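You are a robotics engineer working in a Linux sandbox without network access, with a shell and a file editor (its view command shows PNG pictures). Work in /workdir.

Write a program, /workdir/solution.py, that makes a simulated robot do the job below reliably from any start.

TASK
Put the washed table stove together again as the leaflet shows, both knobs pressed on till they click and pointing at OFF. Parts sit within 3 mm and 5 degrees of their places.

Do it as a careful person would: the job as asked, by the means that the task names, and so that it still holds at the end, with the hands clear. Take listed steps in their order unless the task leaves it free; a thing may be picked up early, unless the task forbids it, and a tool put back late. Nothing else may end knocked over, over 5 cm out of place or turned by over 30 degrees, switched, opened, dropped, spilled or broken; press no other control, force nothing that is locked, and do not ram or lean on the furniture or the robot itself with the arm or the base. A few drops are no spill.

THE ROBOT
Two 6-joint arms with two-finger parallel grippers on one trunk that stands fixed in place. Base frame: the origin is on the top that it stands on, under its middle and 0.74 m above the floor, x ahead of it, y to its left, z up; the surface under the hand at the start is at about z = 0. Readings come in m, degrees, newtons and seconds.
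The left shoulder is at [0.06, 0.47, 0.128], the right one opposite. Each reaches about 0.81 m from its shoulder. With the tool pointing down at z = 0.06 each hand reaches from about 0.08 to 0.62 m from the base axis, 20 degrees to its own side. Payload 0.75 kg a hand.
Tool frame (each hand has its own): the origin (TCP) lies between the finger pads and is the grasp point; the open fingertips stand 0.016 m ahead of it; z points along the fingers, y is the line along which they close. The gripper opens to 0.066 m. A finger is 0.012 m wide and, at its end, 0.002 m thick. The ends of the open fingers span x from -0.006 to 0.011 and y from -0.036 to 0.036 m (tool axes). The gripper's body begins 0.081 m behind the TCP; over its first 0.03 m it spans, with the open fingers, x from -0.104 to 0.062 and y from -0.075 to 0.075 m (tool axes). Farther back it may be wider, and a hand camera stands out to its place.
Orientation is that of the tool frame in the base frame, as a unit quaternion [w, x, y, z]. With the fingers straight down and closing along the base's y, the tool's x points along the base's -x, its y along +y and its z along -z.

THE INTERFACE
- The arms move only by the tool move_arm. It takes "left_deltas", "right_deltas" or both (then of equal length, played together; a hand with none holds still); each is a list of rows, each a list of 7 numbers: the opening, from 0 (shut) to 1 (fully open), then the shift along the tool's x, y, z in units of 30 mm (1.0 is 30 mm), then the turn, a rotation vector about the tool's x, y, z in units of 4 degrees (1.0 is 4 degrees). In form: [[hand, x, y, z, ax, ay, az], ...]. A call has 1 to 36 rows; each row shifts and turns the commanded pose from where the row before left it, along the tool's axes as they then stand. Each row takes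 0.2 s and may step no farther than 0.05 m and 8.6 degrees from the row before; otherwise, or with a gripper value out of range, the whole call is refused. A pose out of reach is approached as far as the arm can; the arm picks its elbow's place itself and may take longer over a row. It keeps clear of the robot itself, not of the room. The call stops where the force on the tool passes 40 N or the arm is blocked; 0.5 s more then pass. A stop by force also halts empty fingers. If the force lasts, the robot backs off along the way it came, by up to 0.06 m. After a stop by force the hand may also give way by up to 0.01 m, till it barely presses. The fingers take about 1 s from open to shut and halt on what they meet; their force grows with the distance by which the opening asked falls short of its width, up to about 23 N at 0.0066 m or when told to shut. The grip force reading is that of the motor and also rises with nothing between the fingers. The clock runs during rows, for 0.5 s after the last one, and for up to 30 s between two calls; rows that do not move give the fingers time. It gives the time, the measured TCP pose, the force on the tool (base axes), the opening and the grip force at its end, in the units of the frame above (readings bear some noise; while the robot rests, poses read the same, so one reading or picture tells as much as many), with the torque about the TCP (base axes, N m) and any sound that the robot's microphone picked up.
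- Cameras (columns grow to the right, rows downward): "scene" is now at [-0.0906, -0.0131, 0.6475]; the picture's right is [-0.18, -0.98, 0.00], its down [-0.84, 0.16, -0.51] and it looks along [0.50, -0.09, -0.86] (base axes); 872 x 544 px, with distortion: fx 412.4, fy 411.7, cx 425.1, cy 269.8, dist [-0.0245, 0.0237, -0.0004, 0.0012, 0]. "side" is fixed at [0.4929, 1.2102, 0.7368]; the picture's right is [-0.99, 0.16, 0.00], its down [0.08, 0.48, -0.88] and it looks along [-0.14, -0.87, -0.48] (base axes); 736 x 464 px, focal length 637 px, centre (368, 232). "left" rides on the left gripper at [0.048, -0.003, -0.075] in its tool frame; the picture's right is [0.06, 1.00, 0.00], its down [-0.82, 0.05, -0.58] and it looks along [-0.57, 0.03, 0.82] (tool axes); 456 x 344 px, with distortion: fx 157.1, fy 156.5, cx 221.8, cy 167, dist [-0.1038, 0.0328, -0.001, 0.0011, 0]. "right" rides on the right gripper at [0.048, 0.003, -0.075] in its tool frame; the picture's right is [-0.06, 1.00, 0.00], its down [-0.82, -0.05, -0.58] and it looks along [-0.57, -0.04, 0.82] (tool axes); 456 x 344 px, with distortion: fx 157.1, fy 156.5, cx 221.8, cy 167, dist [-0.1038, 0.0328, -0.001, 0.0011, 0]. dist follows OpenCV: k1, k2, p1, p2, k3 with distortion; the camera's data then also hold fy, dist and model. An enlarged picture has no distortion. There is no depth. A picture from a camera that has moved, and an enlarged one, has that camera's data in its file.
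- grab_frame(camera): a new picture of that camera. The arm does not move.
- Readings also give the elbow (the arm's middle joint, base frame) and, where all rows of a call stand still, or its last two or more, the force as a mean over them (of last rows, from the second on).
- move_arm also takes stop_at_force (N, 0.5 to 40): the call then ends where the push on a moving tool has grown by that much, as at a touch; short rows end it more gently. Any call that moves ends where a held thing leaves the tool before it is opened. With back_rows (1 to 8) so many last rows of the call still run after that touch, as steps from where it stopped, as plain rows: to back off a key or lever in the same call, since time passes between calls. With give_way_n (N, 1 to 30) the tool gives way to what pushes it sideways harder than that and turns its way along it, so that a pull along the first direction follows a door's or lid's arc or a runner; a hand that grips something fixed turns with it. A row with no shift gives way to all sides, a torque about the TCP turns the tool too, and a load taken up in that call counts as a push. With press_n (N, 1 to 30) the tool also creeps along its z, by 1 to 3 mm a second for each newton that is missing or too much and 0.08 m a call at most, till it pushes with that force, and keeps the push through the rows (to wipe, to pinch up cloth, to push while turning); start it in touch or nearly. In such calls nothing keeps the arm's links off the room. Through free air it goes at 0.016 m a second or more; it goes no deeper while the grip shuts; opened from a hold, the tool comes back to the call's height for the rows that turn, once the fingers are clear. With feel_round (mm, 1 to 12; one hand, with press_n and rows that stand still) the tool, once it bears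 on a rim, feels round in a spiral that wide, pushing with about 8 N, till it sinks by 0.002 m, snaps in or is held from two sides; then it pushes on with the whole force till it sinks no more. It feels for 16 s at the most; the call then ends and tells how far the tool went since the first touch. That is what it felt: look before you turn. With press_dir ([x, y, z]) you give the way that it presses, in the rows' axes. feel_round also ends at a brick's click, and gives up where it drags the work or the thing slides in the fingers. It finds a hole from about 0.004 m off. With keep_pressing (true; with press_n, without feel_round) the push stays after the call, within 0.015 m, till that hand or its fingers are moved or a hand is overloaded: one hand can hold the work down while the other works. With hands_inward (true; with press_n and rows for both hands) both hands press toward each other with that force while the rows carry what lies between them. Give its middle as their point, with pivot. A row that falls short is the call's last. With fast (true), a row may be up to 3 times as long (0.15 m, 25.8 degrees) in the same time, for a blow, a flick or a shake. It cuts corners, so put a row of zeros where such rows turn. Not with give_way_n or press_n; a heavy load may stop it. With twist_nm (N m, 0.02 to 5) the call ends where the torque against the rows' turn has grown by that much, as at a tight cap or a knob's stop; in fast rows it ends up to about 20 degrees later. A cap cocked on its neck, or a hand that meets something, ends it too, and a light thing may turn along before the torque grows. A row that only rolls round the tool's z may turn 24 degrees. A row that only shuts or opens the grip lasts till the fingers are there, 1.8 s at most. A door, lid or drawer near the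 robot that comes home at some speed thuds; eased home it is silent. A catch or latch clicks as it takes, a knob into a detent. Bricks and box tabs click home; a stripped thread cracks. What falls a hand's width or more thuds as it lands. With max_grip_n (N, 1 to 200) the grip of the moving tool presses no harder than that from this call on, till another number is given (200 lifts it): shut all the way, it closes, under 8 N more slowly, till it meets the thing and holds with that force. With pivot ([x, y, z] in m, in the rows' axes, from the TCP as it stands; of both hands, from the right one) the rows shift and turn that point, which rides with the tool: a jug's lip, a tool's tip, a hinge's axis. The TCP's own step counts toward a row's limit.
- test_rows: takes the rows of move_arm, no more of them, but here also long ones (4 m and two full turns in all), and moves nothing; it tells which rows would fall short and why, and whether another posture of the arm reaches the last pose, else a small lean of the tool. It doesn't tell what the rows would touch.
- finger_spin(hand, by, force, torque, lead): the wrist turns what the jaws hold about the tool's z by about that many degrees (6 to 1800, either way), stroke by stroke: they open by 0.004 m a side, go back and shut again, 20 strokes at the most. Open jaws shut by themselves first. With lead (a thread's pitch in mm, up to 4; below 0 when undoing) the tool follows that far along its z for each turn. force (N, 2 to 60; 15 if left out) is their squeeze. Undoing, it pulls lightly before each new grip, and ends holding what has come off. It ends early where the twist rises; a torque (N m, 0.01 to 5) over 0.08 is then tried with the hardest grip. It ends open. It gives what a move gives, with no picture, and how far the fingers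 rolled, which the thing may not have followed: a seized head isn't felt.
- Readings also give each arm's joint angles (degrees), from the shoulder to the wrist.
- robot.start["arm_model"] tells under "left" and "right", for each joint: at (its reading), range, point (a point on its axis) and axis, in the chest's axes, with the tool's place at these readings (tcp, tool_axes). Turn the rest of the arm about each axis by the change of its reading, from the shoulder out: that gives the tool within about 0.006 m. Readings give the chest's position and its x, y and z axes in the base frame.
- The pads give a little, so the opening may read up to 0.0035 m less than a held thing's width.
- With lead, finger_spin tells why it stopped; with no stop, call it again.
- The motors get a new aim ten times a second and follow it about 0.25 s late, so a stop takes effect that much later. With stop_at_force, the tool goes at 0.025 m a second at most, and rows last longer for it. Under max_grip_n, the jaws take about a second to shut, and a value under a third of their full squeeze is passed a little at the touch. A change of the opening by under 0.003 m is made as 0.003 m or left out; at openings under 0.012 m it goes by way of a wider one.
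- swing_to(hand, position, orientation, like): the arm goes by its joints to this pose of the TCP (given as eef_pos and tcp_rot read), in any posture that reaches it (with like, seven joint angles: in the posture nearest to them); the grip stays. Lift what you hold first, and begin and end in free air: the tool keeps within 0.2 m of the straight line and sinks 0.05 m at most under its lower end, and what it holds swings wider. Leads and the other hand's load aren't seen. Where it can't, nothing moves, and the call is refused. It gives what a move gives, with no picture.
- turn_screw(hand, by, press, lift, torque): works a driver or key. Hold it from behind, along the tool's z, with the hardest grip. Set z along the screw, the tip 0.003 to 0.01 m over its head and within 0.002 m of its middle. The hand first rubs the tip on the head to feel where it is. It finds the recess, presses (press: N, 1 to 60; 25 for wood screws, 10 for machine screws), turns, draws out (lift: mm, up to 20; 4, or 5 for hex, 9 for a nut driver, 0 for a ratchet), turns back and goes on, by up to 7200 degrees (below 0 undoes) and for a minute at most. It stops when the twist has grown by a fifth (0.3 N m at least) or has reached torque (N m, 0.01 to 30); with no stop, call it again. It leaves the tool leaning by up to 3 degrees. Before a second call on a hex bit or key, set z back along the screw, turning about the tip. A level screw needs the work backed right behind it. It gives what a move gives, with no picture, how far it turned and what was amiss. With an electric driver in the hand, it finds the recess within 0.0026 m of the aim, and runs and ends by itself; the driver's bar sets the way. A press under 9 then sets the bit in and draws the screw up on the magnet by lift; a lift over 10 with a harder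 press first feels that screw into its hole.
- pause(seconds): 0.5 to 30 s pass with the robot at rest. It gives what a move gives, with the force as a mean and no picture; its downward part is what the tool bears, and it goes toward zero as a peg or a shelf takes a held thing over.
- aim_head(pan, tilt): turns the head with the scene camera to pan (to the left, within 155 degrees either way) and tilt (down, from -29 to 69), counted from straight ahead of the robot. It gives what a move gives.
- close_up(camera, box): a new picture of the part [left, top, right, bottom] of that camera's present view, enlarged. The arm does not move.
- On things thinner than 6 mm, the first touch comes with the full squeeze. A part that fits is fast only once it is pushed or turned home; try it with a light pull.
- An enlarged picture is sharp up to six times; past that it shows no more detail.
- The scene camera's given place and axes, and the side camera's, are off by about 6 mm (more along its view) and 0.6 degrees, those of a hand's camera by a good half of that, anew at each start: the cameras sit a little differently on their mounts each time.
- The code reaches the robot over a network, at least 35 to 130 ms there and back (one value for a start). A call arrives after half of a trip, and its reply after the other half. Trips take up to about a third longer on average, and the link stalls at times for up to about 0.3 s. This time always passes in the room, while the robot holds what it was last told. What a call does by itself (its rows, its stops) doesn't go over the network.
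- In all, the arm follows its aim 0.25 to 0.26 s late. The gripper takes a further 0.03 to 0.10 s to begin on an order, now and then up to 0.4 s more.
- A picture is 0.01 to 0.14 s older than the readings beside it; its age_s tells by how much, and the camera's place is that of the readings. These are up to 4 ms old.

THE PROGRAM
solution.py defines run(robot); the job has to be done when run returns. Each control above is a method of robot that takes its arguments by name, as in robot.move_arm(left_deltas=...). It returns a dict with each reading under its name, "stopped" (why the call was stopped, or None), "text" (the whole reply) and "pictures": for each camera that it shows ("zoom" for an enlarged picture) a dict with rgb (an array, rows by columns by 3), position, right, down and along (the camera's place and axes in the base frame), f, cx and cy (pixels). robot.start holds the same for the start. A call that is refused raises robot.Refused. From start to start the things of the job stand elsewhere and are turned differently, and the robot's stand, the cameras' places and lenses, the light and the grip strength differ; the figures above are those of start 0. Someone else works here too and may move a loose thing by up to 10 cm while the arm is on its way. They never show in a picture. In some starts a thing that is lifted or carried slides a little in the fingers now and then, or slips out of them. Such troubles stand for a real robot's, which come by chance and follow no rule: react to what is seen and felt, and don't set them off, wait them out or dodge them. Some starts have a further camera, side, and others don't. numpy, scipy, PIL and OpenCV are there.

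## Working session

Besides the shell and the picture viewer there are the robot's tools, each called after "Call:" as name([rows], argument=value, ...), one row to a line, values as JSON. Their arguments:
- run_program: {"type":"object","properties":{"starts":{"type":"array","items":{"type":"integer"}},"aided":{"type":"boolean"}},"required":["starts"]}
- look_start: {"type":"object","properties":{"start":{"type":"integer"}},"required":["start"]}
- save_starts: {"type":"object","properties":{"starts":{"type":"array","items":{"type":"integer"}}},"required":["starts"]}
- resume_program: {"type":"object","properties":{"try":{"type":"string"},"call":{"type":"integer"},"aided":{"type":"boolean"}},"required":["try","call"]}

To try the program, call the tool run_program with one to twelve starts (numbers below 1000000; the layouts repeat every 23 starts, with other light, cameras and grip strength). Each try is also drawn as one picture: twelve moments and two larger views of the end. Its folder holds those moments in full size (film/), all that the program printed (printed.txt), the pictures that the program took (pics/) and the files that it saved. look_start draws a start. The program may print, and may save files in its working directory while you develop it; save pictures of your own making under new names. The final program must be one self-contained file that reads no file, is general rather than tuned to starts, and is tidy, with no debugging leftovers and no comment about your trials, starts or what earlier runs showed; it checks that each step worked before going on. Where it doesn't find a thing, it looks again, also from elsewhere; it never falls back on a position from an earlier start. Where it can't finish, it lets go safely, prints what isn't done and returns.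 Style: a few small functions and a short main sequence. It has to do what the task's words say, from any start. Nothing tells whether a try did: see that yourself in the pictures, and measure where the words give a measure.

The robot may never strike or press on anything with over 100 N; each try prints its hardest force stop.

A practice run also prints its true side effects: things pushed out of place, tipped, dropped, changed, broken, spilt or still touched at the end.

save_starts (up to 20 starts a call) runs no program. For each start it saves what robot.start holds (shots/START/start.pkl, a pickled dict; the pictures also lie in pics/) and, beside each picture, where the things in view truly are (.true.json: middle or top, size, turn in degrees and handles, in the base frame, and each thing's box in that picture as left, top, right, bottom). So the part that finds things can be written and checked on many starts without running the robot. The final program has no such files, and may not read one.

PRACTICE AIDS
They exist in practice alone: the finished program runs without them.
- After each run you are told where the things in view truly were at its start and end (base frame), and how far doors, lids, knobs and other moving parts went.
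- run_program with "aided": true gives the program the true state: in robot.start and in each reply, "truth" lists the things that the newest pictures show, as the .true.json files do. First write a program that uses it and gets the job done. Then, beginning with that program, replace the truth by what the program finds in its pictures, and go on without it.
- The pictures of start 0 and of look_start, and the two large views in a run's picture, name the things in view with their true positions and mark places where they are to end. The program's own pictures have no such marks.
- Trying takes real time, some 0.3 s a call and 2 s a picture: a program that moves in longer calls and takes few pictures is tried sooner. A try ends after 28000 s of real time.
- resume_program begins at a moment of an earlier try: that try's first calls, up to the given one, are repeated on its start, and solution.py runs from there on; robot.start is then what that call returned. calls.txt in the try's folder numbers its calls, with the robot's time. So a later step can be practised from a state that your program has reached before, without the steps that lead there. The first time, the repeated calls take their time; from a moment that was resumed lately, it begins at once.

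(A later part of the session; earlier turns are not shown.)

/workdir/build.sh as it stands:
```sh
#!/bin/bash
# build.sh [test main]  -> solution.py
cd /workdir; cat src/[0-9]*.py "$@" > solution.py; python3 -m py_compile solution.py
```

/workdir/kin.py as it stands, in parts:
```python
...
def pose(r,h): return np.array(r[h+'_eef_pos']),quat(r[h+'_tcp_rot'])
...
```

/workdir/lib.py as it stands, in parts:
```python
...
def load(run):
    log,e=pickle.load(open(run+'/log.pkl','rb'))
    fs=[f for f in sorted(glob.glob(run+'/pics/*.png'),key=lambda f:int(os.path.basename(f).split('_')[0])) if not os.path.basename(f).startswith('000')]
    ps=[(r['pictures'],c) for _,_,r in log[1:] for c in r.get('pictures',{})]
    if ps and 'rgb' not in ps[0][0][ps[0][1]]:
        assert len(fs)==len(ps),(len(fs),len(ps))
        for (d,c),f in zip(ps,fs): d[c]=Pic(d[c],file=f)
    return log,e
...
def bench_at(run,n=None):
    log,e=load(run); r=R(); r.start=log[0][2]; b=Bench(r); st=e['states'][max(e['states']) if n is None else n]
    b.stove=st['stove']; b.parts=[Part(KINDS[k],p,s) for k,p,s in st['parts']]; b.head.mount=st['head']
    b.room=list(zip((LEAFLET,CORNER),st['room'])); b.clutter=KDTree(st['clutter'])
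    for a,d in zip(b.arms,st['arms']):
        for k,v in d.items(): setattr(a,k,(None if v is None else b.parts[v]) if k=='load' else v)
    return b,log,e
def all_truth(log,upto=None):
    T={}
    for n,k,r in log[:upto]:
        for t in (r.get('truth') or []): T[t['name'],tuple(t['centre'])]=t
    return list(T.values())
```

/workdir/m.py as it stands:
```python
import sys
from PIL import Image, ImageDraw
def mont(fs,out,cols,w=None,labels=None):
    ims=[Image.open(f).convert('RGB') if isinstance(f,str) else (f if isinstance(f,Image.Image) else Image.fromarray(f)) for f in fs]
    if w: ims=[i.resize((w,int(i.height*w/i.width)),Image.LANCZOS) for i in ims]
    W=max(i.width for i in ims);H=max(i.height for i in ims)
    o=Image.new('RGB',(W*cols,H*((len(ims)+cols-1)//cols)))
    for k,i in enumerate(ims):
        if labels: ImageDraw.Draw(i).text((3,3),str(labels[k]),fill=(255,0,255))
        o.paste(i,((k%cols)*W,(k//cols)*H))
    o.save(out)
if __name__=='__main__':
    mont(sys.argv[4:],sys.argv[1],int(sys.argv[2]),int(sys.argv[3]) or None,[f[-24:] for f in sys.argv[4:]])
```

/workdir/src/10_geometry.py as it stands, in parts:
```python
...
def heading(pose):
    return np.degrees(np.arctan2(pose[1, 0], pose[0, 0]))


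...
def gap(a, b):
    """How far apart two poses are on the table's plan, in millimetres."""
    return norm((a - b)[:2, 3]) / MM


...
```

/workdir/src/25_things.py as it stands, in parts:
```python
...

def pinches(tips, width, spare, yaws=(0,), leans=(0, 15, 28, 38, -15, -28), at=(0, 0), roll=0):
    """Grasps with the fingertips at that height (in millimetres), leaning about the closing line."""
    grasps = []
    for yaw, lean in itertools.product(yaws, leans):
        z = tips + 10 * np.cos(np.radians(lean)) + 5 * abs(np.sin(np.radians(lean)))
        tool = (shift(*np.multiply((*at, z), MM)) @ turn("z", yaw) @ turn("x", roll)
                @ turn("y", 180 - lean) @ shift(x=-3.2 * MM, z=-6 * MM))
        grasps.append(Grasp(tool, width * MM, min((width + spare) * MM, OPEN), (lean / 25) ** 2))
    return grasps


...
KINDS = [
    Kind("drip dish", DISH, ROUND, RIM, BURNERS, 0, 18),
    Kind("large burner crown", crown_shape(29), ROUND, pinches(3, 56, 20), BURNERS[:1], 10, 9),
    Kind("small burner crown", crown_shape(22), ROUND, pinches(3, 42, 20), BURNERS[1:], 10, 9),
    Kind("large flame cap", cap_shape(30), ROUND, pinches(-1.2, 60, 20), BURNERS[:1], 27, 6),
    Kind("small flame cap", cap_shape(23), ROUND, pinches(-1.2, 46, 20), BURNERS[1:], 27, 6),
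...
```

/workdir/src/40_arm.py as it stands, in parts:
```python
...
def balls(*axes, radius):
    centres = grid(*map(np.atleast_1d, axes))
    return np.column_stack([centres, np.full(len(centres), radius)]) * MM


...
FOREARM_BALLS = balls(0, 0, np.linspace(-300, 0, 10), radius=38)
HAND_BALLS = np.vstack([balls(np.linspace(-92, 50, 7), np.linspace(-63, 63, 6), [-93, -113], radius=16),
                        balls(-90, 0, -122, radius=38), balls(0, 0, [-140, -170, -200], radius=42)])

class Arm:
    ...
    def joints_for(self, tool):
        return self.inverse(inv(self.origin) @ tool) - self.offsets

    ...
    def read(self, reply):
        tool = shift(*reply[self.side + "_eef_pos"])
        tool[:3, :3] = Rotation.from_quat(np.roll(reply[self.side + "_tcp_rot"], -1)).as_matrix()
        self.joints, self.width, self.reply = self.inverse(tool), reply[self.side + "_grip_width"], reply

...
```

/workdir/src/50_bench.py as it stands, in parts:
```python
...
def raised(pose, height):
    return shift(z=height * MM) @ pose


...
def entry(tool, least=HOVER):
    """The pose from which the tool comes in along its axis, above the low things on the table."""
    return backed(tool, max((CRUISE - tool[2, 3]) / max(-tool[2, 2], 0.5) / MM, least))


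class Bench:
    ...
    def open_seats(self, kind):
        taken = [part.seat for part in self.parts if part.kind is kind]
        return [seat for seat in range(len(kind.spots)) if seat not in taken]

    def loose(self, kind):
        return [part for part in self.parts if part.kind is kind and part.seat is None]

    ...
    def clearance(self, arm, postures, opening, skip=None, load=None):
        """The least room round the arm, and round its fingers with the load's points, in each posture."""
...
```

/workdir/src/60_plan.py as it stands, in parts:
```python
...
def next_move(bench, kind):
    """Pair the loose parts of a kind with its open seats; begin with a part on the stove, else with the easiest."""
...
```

```bash
cd /workdir && cat > a42.py <<'EOF'
exec(open('/workdir/lib.py').read())
for run,i,a in [('runs/016_start37',0,0),('runs/016_start38',1,1)]:
    log,e=pickle.load(open(run+'/log.pkl','rb')); ks=sorted(e['states'])
    b,log,e=bench_at(run,ks[1]); kind=KINDS[-1]; p=b.loose(kind)[i]; arm=b.arms[a]
    print(run,np.round(p.pose[:3,3]*1000),heading(p.pose),'leaflet',np.round(b.room[0][1][:3,3]*1000),heading(b.room[0][1]),b.room[1][1][:3,3], arm.offsets)
    print([(q.kind.name,np.round(q.pose[:2,3]*1000)) for q in b.parts if gap(q.pose,p.pose)<150])
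    print([(t['name'],np.round(np.array(t['centre'])*1000),t['yaw']) for t in all_truth(log,ks[1]) if 'leaf' in t['name'] or t['name']=='stove knob'])
    for k,g in enumerate(kind.grasps):
        tool=p.pose@g.tool; qs=[arm.joints_for(t) for t in (tool,raised(tool,33),entry(tool))]
        print(k,np.round(qs[0]).astype(int),np.round(qs[2]).astype(int),np.round(b.clearance(arm,qs,g.opening,p).T*1000).astype(int).tolist())
EOF
python3 a42.py
```

```text
runs/016_start37 [660.0 100.0  -0.0] -127.76277584407777 leaflet [ 644.0 -173.0    0.0] -92.9042669846656 [ 0.8 -0.8  0.0] [ 0.0  0.2 -0.2  1.5  2.3 -2.5]
[('stove knob', array([ 660.0,  100.0]))]
[('stove knob', array([ 659.0,   99.0,   14.0]), -129.0), ('stove knob', array([ 500.0, -710.0,   14.0]), -53.0)]
0 [-32  70  11  -2  96   8] [-32  62  11  -2 104   8] [[-13, 4, 25], [4, 12, 33]]
1 [-31  70  11  -3  81   9] [-31  61  11  -3  90   9] [[-18, -1, 24], [13, 34, 56]]
2 [-31  71  11  -5  67  10] [-30  44  45  -5  61  11] [[-22, -6, 28], [19, 21, 56]]
3 [-30  55  47  -8  38  13] [-29  31  72 -10  37  15] [[-6, 4, 28], [21, 26, 70]]
4 [-32  71  11   0 110   8] [-32  64  11   0 117   8] [[-2, 9, 28], [-8, -4, 26]]
5 [-32  73  11   1 121   9] [-33  67  11   1 127   9] [[7, 16, 28], [-7, 0, 14]]
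6 [ -31   70   11   -2   96 -172] [ -31   62   11   -2  104 -172] [[17, 28, 28], [5, 16, 36]]
7 [ -32   71   11    0  110 -172] [ -32   64   11    0  117 -172] [[28, 28, 28], [-6, -4, 27]]
8 [ -32   73   11    1  121 -171] [ -33   67   11    1  127 -171] [[16, 28, 28], [-6, 0, 15]]
9 [ -32   74   11    3  130 -171] [ -33   68   11    3  136 -171] [[-3, 16, 28], [-4, -7, 12]]
10 [ -31   70   11   -3   81 -171] [ -31   61   11   -3   90 -171] [[5, 23, 28], [13, 37, 55]]
11 [ -31   66   21   -5   62 -170] [ -30   42   49   -6   59 -169] [[-5, 13, 28], [19, 26, 59]]
12 [-32  70  11  -2  96  98] [-32  62  11  -2 104  98] [[12, 17, 28], [5, 14, 41]]
13 [-27  71  11 -17  98 100] [-25  63  11 -17 106 100] [[15, 28, 28], [0, 6, 49]]
14 [-24  72  11 -29 100 101] [-20  65  11 -30 108 101] [[28, 28, 28], [-4, 3, 53]]
15 [-22  74  11 -39 101 102] [-16  66  11 -40 110 102] [[28, 28, 28], [-5, 3, 55]]
16 [-36  71  11  14  95  96] [-38  63  11  14 103  96] [[-1, 16, 28], [3, 18, 36]]
17 [-40  72  11  27  94  93] [-44  64  11  27 103  93] [[-11, 9, 28], [-4, 17, 36]]
18 [-31  70  11  -2  96 -81] [-31  62  11  -2 104 -81] [[15, 18, 28], [4, 15, 42]]
19 [-36  71  11  14  95 -84] [-38  63  11  14 103 -84] [[0, 16, 28], [7, 21, 36]]
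20 [-39  72  11  27  94 -86] [-44  64  11  27 103 -86] [[-4, 9, 28], [2, 22, 35]]
21 [-42  74  11  37  94 -88] [-48  66  11  38 104 -88] [[-8, 6, 28], [0, 19, 37]]
22 [-27  71  11 -17  98 -79] [-25  63  11 -17 106 -79] [[28, 28, 28], [2, 6, 51]]
23 [-24  72  11 -29 100 -78] [-19  65  11 -30 108 -78] [[28, 28, 28], [-6, 3, 54]]
runs/016_start38 [ 624.0 -308.0   -0.0] -48.13413554497772 leaflet [606.0 -37.0   0.0] -90.66387494794026 [ 0.7 -0.6  0.0] [ 1.9  0.3 -0.1 -4.3 -0.9 -3.8]
[('stove knob', array([ 624.0, -308.0]))]
[('stove knob', array([ 478.0,  349.0,   14.0]), -49.0), ('stove knob', array([ 624.0, -309.0,   14.0]), -48.0), ('leaflet', array([607.0, -37.0, 133.0]), -91.0)]
0 [ 14  59  31   4  91 -22] [ 14  59  11   4 110 -22] [[-55, -54, -32], [-10, -10, 8]]
1 [ 12  44  61  12  63 -28] [ 10  34  60  12  74 -27] [[-51, -40, -5], [6, 6, 30]]
2 [  9  37  77  25  44 -39] [  6  22  83  23  54 -39] [[-32, -16, 28], [20, 20, 58]]
3 [  7  34  86  43  33 -57] [  2  15  97  39  42 -56] [[-15, 2, 28], [21, 30, 70]]
4 [ 16  70  11  -2 113 -22] [ 17  62  11  -2 121 -22] [[-73, -67, -52], [-12, -10, 9]]
5 [ 18  72  11  -8 123 -23] [ 19  65  11  -8 130 -23] [[-75, -62, -63], [-8, -5, 13]]
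6 [  14   56   37    4   88  158] [  14   59   11    4  110  158] [[-38, -38, -13], [3, 3, 10]]
7 [ 16  70  11  -2 113 158] [ 17  62  11  -3 121 158] [[-47, -34, -14], [0, 2, 15]]
8 [ 17  72  11  -8 123 157] [ 19  64  11  -8 130 157] [[-42, -28, -19], [5, 6, 19]]
9 [ 18  73  11 -13 130 155] [ 20  67  11 -13 137 155] [[-38, -34, -18], [8, 10, 25]]
10 [  11   42   64   12   61  152] [  10   32   62   12   73  152] [[-19, -16, 20], [16, 16, 36]]
11 [   9   36   79   25   43  140] [   5   21   85   24   53  140] [[-3, 0, 28], [19, 27, 63]]
12 [ 14  58  33   4  90  68] [  14   59   11    4  110   68] [[-37, -37, -22], [-3, -3, 1]]
13 [ 19  50  49 -10  76  75] [ 21  46  39 -10  91  74] [[-55, -52, -24], [-17, -17, -22]]
14 [ 23  47  58 -25  69  86] [ 28  39  53 -23  83  85] [[-67, -52, -21], [-27, -27, -21]]
15 [ 26  47  63 -37  67  95] [ 34  38  60 -34  81  94] [[-69, -56, 3], [-35, -35, -20]]
16 [   9   70   11   18  107   66] [   7   61   11   18  116   66] [[-41, -35, -24], [15, 16, 34]]
17 [   6   71   11   29  112   66] [   2   63   11   30  121   66] [[-32, -27, -20], [16, 28, 41]]
18 [  14   57   35    4   88 -112] [  14   59   11    4  110 -112] [[-55, -44, -17], [-15, -15, -12]]
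19 [  10   69   11   18  107 -114] [   8   61   11   18  116 -114] [[-44, -31, -4], [4, 5, 29]]
20 [   6   71   11   29  112 -114] [   3   63   11   30  121 -114] [[-25, -19, 6], [17, 22, 50]]
21 [   4   73   11   38  116 -113] [  -1   66   11   39  125 -113] [[-7, -7, 10], [17, 32, 55]]
22 [  19   49   51  -10   76 -104] [  22   45   40  -10   91 -105] [[-57, -51, -25], [-29, -29, -25]]
23 [ 23  47  59 -25  69 -93] [ 29  39  54 -24  83 -95] [[-66, -52, -11], [-39, -39, -21]]
```

```bash
cd /workdir && python3 - <<'EOF'
import cv2,numpy as np,glob
a=cv2.imread('start0/pics/000_side.png'); print(a.shape)
fs=sorted(glob.glob('runs/016_start33/film/*')); print(fs)
cv2.imwrite('v/a.png',cv2.resize(a[0:330,250:700],None,fx=2.5,fy=2.5,interpolation=cv2.INTER_CUBIC))
EOF
```

```text
(464, 736, 3)
['runs/016_start33/film/00_0s.png', 'runs/016_start33/film/01_23s.png', 'runs/016_start33/film/02_77s.png', 'runs/016_start33/film/03_107s.png', 'runs/016_start33/film/04_159s.png', 'runs/016_start33/film/05_200s.png', 'runs/016_start33/film/06_276s.png', 'runs/016_start33/film/07_345s.png', 'runs/016_start33/film/08_477s.png', 'runs/016_start33/film/09_591s.png', 'runs/016_start33/film/10_778s.png', 'runs/016_start33/film/11_825s.png']
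```

View /workdir/v/a.png

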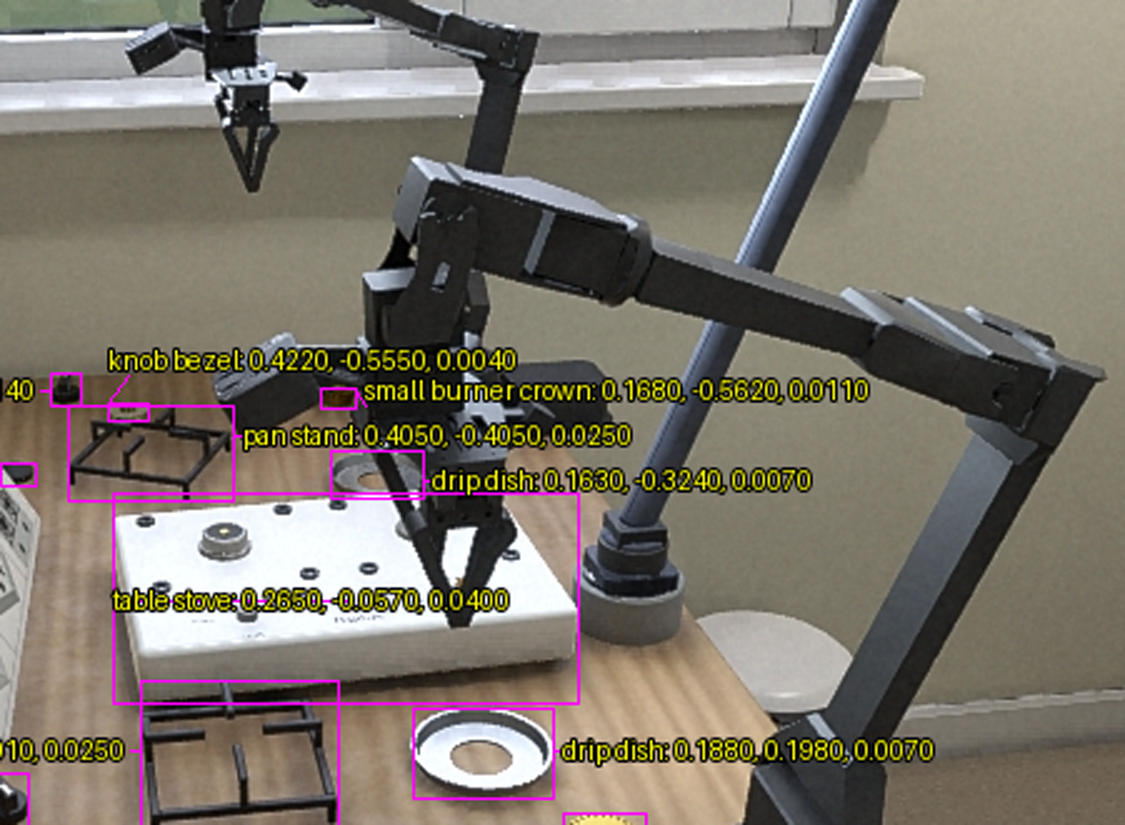

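```bash
cd /workdir && python3 - <<'EOF'
import cv2,numpy as np,glob
from m import mont
fs=sorted(glob.glob('runs/016_start33/film/*'))
ims=[cv2.imread(f)[...,::-1] for f in fs[4:10]]; print(ims[0].shape)
mont(ims,'v/a.png',2,800,list(range(6)))
EOF
```

```text
(400, 640, 3)
```

View /workdir/v/a.png

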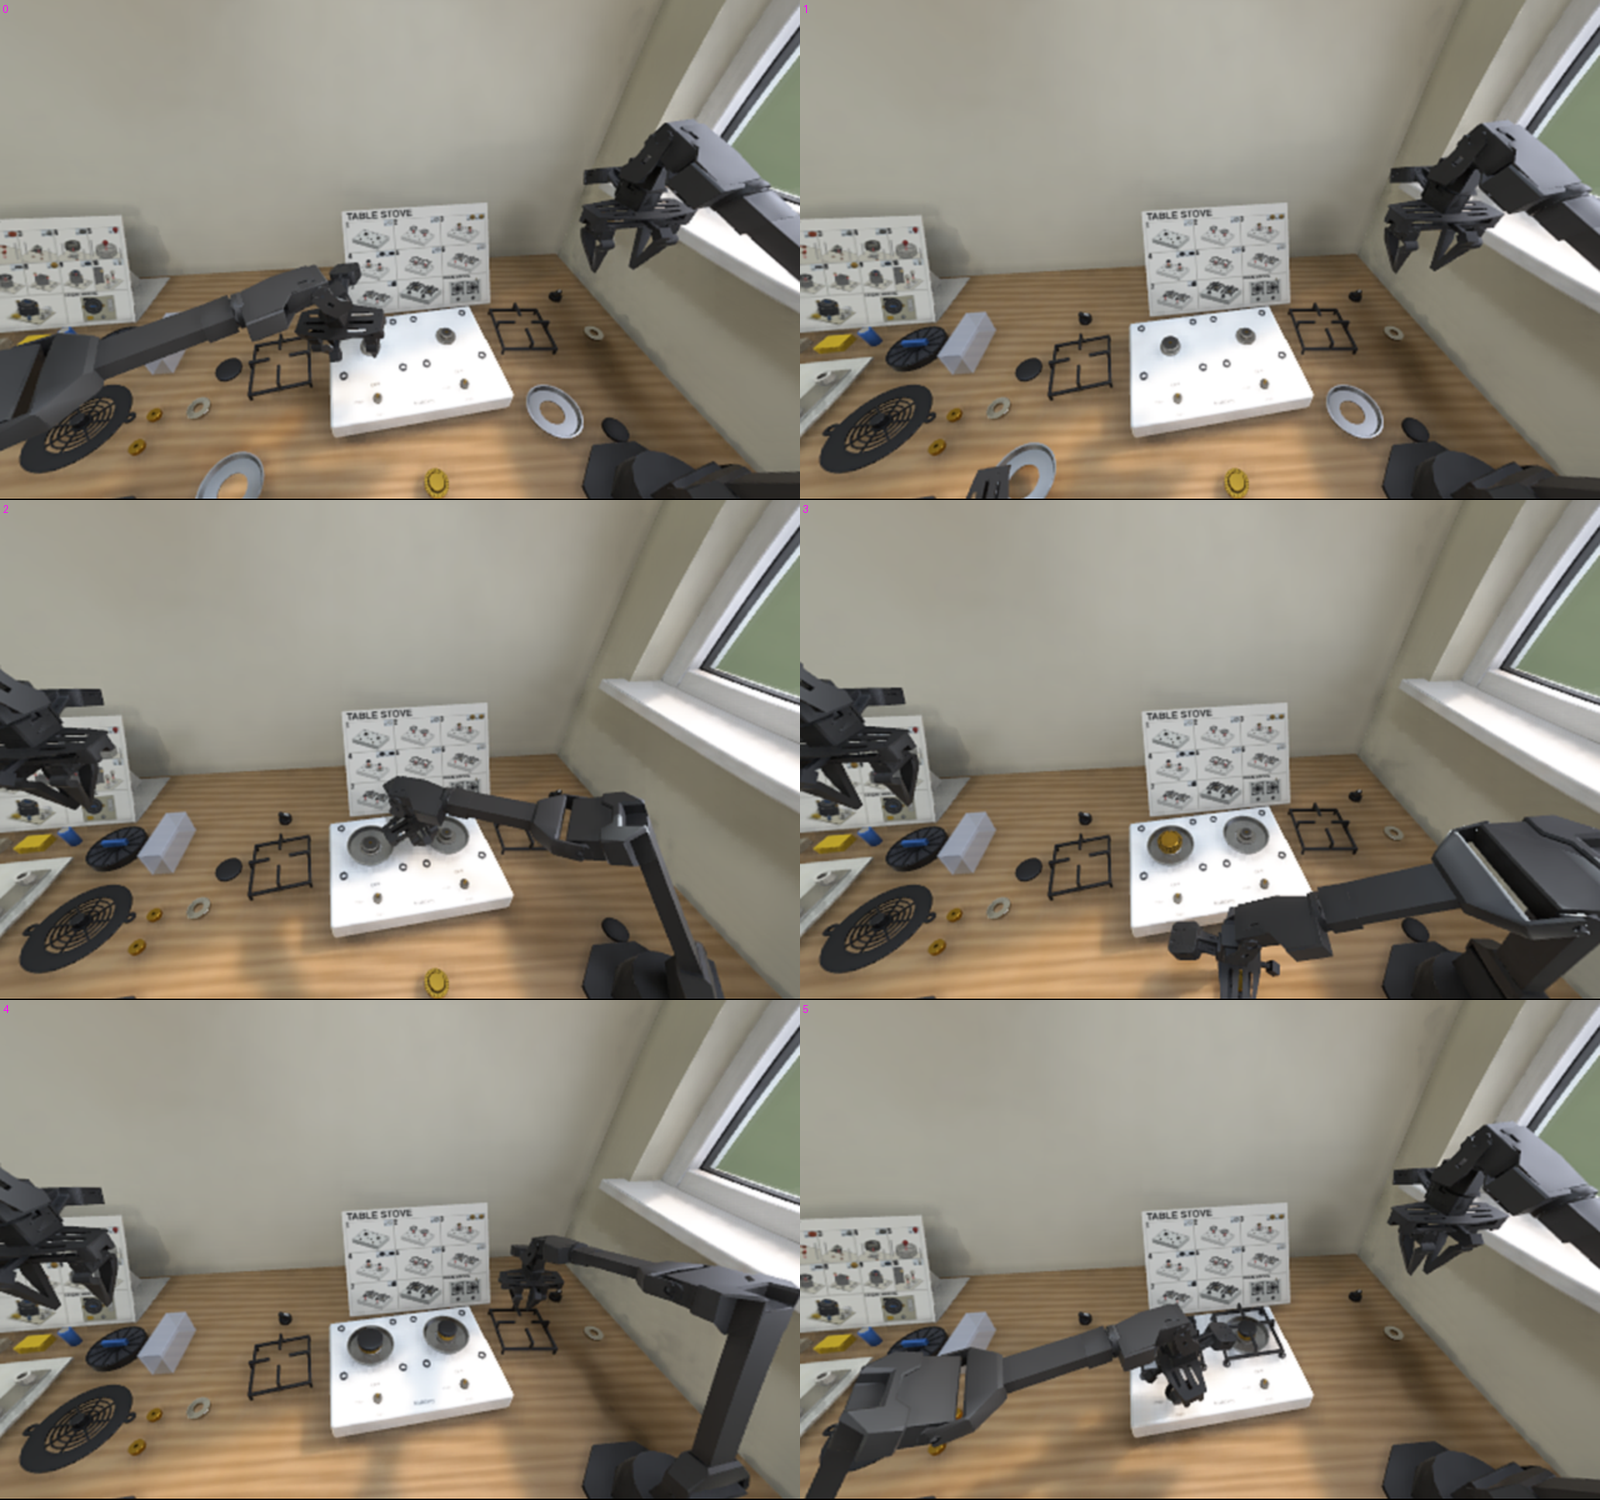

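```bash
cd /workdir && python3 - <<'EOF'
def sub(f,a,b):
    s=open(f).read(); assert s.count(a)==1,(f,a,s.count(a)); open(f,'w').write(s.replace(a,b))
sub('src/40_arm.py','''HAND_BALLS = np.vstack([balls(np.linspace(-92, 50, 7), np.linspace(-63, 63, 6), [-93, -113], radius=16),
                        balls(-90, 0, -122, radius=38), balls(0, 0, [-140, -170, -200], radius=42)])''',
'''HAND_BALLS = np.vstack([balls([-22, 0, 22], np.linspace(-63, 63, 6), [-93, -113], radius=16),
                        balls([-92, -68, -45, 48], [-14, 14], [-93, -113], radius=16), balls(50, 0, -84, radius=15),
                        balls(-90, 0, -122, radius=38), balls(0, 0, [-140, -170, -200], radius=42)])''')
sub('src/25_things.py',"leans=(0, 15, 28, 38, -15, -28)","leans=(0, 15, 28, 38, 48, -15, -28, -38)")
EOF
ls runs | awk -F_start '{print $1}' | uniq -c | tail -8; ls shots | tr '\n' ' '; cat > a41.py <<'EOF'
exec(open('/workdir/lib.py').read())
import time
for run in sorted(glob.glob('runs/012*')+glob.glob('runs/013*')+glob.glob('runs/014*')+glob.glob('runs/015*')+glob.glob('runs/016*')):
    log,e=pickle.load(open(run+'/log.pkl','rb')); ks=sorted(e.get('states',{}))
    if not ks: continue
    b,log,e=bench_at(run,ks[min(1,len(ks)-1)]); out=[]
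    for kind in KINDS:
        while b.open_seats(kind):
            try: m=next_move(b,kind)
            except Trouble as t: out.append('XXX '+kind.name); break
            q=m.arm.joints_for(m.part.pose@m.take)
            out.append(f"{m.arm.side[0]}{kind.grasps.index(m.grasp)}:{m.cost:.1f}"+('R' if m.seat is None else '')+(f'(q{q[2]:.0f})' if q[2]>143 else ''))
            m.part.pose=m.goal; m.part.seat=m.seat
    print(run[5:],' '.join(out),flush=True)
EOF
time python3 a41.py
```

```text
      1 010
     12 011
      8 012
      2 013
      6 014
      4 015
     12 016
      1 017
0 1 10 11 12 13 14 15 16 17 18 19 2 3 4 5 6 7 8 9 Traceback (most recent call last):
  File "/workdir/a41.py", line 4, in <module>
    log,e=pickle.load(open(run+'/log.pkl','rb')); ks=sorted(e.get('states',{}))
                      ~~~~^^^^^^^^^^^^^^^^^^^^^
FileNotFoundError: [Errno 2] No such file or directory: 'runs/012_start0/log.pkl'

real	0m0.757s
user	0m0.789s
sys	0m0.097s
```

```bash
cd /workdir && ls runs/*/log.pkl | tr '\n' ' '; sed -i 's/^    log,e=pickle.load/    if not os.path.exists(run+"\/log.pkl"): continue\n    log,e=pickle.load/' a41.py; sed -i "s/glob.glob('runs\/012\*')/glob.glob('runs\/011*')+glob.glob('runs\/012*')/" a41.py; time python3 a41.py; du -sh runs; df -h . | tail -1
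```

```text
runs/004_start1/log.pkl runs/004_start24/log.pkl runs/005_start17/log.pkl runs/006_start17/log.pkl runs/008_start2/log.pkl runs/009_start2/log.pkl runs/010_start2/log.pkl runs/011_start0/log.pkl runs/011_start1/log.pkl runs/011_start10/log.pkl runs/011_start12/log.pkl runs/011_start14/log.pkl runs/011_start17/log.pkl runs/011_start19/log.pkl runs/011_start3/log.pkl runs/011_start4/log.pkl runs/011_start6/log.pkl runs/011_start7/log.pkl runs/011_start8/log.pkl runs/013_start17/log.pkl runs/013_start3/log.pkl runs/014_start23/log.pkl runs/014_start24/log.pkl runs/014_start25/log.pkl runs/014_start26/log.pkl runs/014_start27/log.pkl runs/014_start28/log.pkl runs/015_start29/log.pkl runs/015_start30/log.pkl runs/015_start31/log.pkl runs/015_start32/log.pkl runs/016_start33/log.pkl runs/016_start34/log.pkl runs/016_start35/log.pkl runs/016_start36/log.pkl runs/016_start37/log.pkl runs/016_start38/log.pkl runs/016_start39/log.pkl runs/016_start40/log.pkl runs/016_start41/log.pkl runs/016_start42/log.pkl runs/016_start46/log.pkl runs/016_start47/log.pkl runs/017_start46/log.pkl 3.3G	runs
/dev/vda        252G  5.6G   76G   7% /Traceback (most recent call last):
  File "/workdir/a41.py", line 7, in <module>
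    b,log,e=bench_at(run,ks[min(1,len(ks)-1)]); out=[]
            ~~~~~~~~^^^^^^^^^^^^^^^^^^^^^^^^^^
  File "<string>", line 36, in bench_at
KeyError: 'head'

real	0m1.384s
user	0m0.728s
sys	0m0.372s
```

```bash
cd /workdir && sed -i "s/glob.glob('runs\/011\*')+glob.glob('runs\/012\*')+//" a41.py; time python3 a41.py
```

```text
Traceback (most recent call last):
  File "/workdir/a41.py", line 7, in <module>
    b,log,e=bench_at(run,ks[min(1,len(ks)-1)]); out=[]
            ~~~~~~~~^^^^^^^^^^^^^^^^^^^^^^^^^^
  File "<string>", line 36, in bench_at
KeyError: 'head'

real	0m0.608s
user	0m0.635s
sys	0m0.113s
```

```bash
cd /workdir && sed -i "s/    if not ks: continue/    if not ks or 'head' not in e['states'][ks[0]]: continue/" a41.py; time python3 a41.py
```

```text
014_start23 r1:1.8 l1:2.0 l6:3.1 r6:3.9(q146) l2:3.9 r0:1.5 r3:0.8 l4:1.1 r0:1.7 l1:2.0 r13:9.7R l0:1.0 XXX stove knob
014_start24 l0:1.9 r0:1.9 l5:1.4 r0:0.8 l1:2.1 r0:1.5 r3:0.6 l3:0.7 l0:1.8 r5:2.0 l18:2.2 XXX stove knob
014_start25 r1:1.9 l0:2.0 l6:2.8 r0:0.8 l0:1.5 r0:1.5 r0:0.5 l3:0.7 l0:2.0 r5:3.3 r0:0.8 l16:1.6
014_start26 l0:1.8 r0:1.8 l0:1.0 r0:1.0 l6:3.6 r5:2.4 r3:0.5 l0:0.7 l0:1.8 r5:2.0 r24:0.7 l8:1.0
014_start27 r0:1.9 l1:2.1 l6:2.7 r5:1.2 l5:2.3 r0:1.8 r0:0.5 l3:0.7 l0:1.9 r5:2.2 l0:1.0 r24:1.5
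014_start28 r0:1.8 l0:1.8 l2:1.9 r6:3.6(q145) l2:3.9 r0:1.5 r3:0.7 l4:0.8 l0:1.7 r2:2.6 l0:0.3 XXX stove knob
015_start29 r1:1.8 r0:1.9 r2:2.8 r0:0.8 l1:8.2R r0:1.5 r1:1.9 r0:0.7 l4:6.3R r3:0.6 l1:1.9 r5:2.5 r9:1.1 l1:1.6
015_start30 r1:1.8 l0:2.1 l0:1.2 r0:1.3 l5:2.9(q143) r0:1.5 r0:0.5 l3:0.8 r0:1.7 l0:1.8 r5:1.5 l10:3.2
015_start31 r1:1.8 l0:2.0 l2:3.1 r5:2.7(q144) l2:3.7 r1:1.8 l0:0.5 r0:0.7 r0:1.7 l0:1.9 l0:1.2 r29:2.4
015_start32 r1:1.8 l0:1.9 l0:1.2(q143) r5:1.3 l0:1.6 r0:1.7 r0:0.5 l3:0.7 r0:1.7 l6:4.1(q144) l17:1.3 r5:1.5
016_start33 r0:1.8 l0:1.9 l1:1.0 r0:0.8 l1:2.1 r7:5.2 r0:0.5 l4:1.4 l0:1.9 r5:2.4 r24:0.9 l0:1.5
016_start34 l0:1.8 r0:1.9 l4:5.9 r0:1.0 l4:6.8 r0:1.9 r0:0.7 l4:1.7 l0:1.7 r5:2.8 r9:1.2 l29:4.3
016_start35 r1:1.8 l0:1.8 l6:3.5 r0:0.9 l2:2.9 r6:3.0 r3:0.7 l3:0.8 l1:2.2 r5:4.7 l0:1.5 r25:2.9
016_start36 r0:1.7 l0:1.8 l0:0.9 r0:0.8 l0:1.7 r6:3.1 r0:0.5 l3:0.8 l5:2.8(q144) r6:3.7 r1:1.3 l8:1.7
016_start37 r1:1.8 r0:1.9 l0:7.0R r1:1.0 r5:1.4 l0:8.3R r1:1.9 r0:1.6 r0:0.7 l5:2.8 r0:1.7 l0:2.2 r29:2.3 l3:4.3
016_start38 r0:1.8 l1:2.0 l5:1.6 r5:1.2 l0:1.5 r5:2.0 r0:0.5 l3:0.7 r0:1.8 l1:2.0 l16:0.7 r14:4.2
016_start39 r1:1.9 l1:1.9 l6:3.0 r6:2.4 l1:1.9 r6:4.1(q144) r0:0.5 l4:1.4 l1:2.0 r1:2.0 l0:0.4 r1:0.9
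016_start40 l0:2.0 r1:2.0 l0:0.8 r5:2.4(q145) l6:3.5 r0:1.5 r0:0.5 l3:0.7 l0:1.8 r0:1.8 l0:0.6 r5:1.3
016_start41 l0:1.8 r1:1.8 l1:1.7 r0:0.8 l1:1.9 r1:1.8 r0:0.5 l4:1.3 l0:1.8 r0:2.1 l16:0.9 r21:2.4
016_start42 r1:1.8 l0:1.9 l0:0.7 r2:3.1 l0:1.9 r6:4.8 l3:0.5 r3:0.8 l1:1.9 r6:3.7 l9:0.7 r1:1.3
016_start46 r1:1.9 l1:2.0 l6:3.1 r6:3.9(q146) l2:3.9 r0:1.5 r0:0.8 l4:1.1 r0:1.7 l1:1.9 l5:1.4 r3:10.2R l24:1.2
016_start47 l0:1.8 r0:1.9 l5:1.4 r0:0.8 l0:2.5 r0:1.5 r3:0.5 l3:0.7 l0:1.8 r5:2.0 l18:2.5 r24:3.9
real	4m38.988s
user	4m36.721s
sys	0m0.241s
```

```bash
cd /workdir && sed -i 's|(lean / 25) \*\* 2))|abs(lean / 24) ** 3))|' src/25_things.py && grep -n "lean / 24" src/25_things.py && ./build.sh rec.py trace.py
```

```text
73:        grasps.append(Grasp(tool, width * MM, min((width + spare) * MM, OPEN), abs(lean / 24) ** 3))
```

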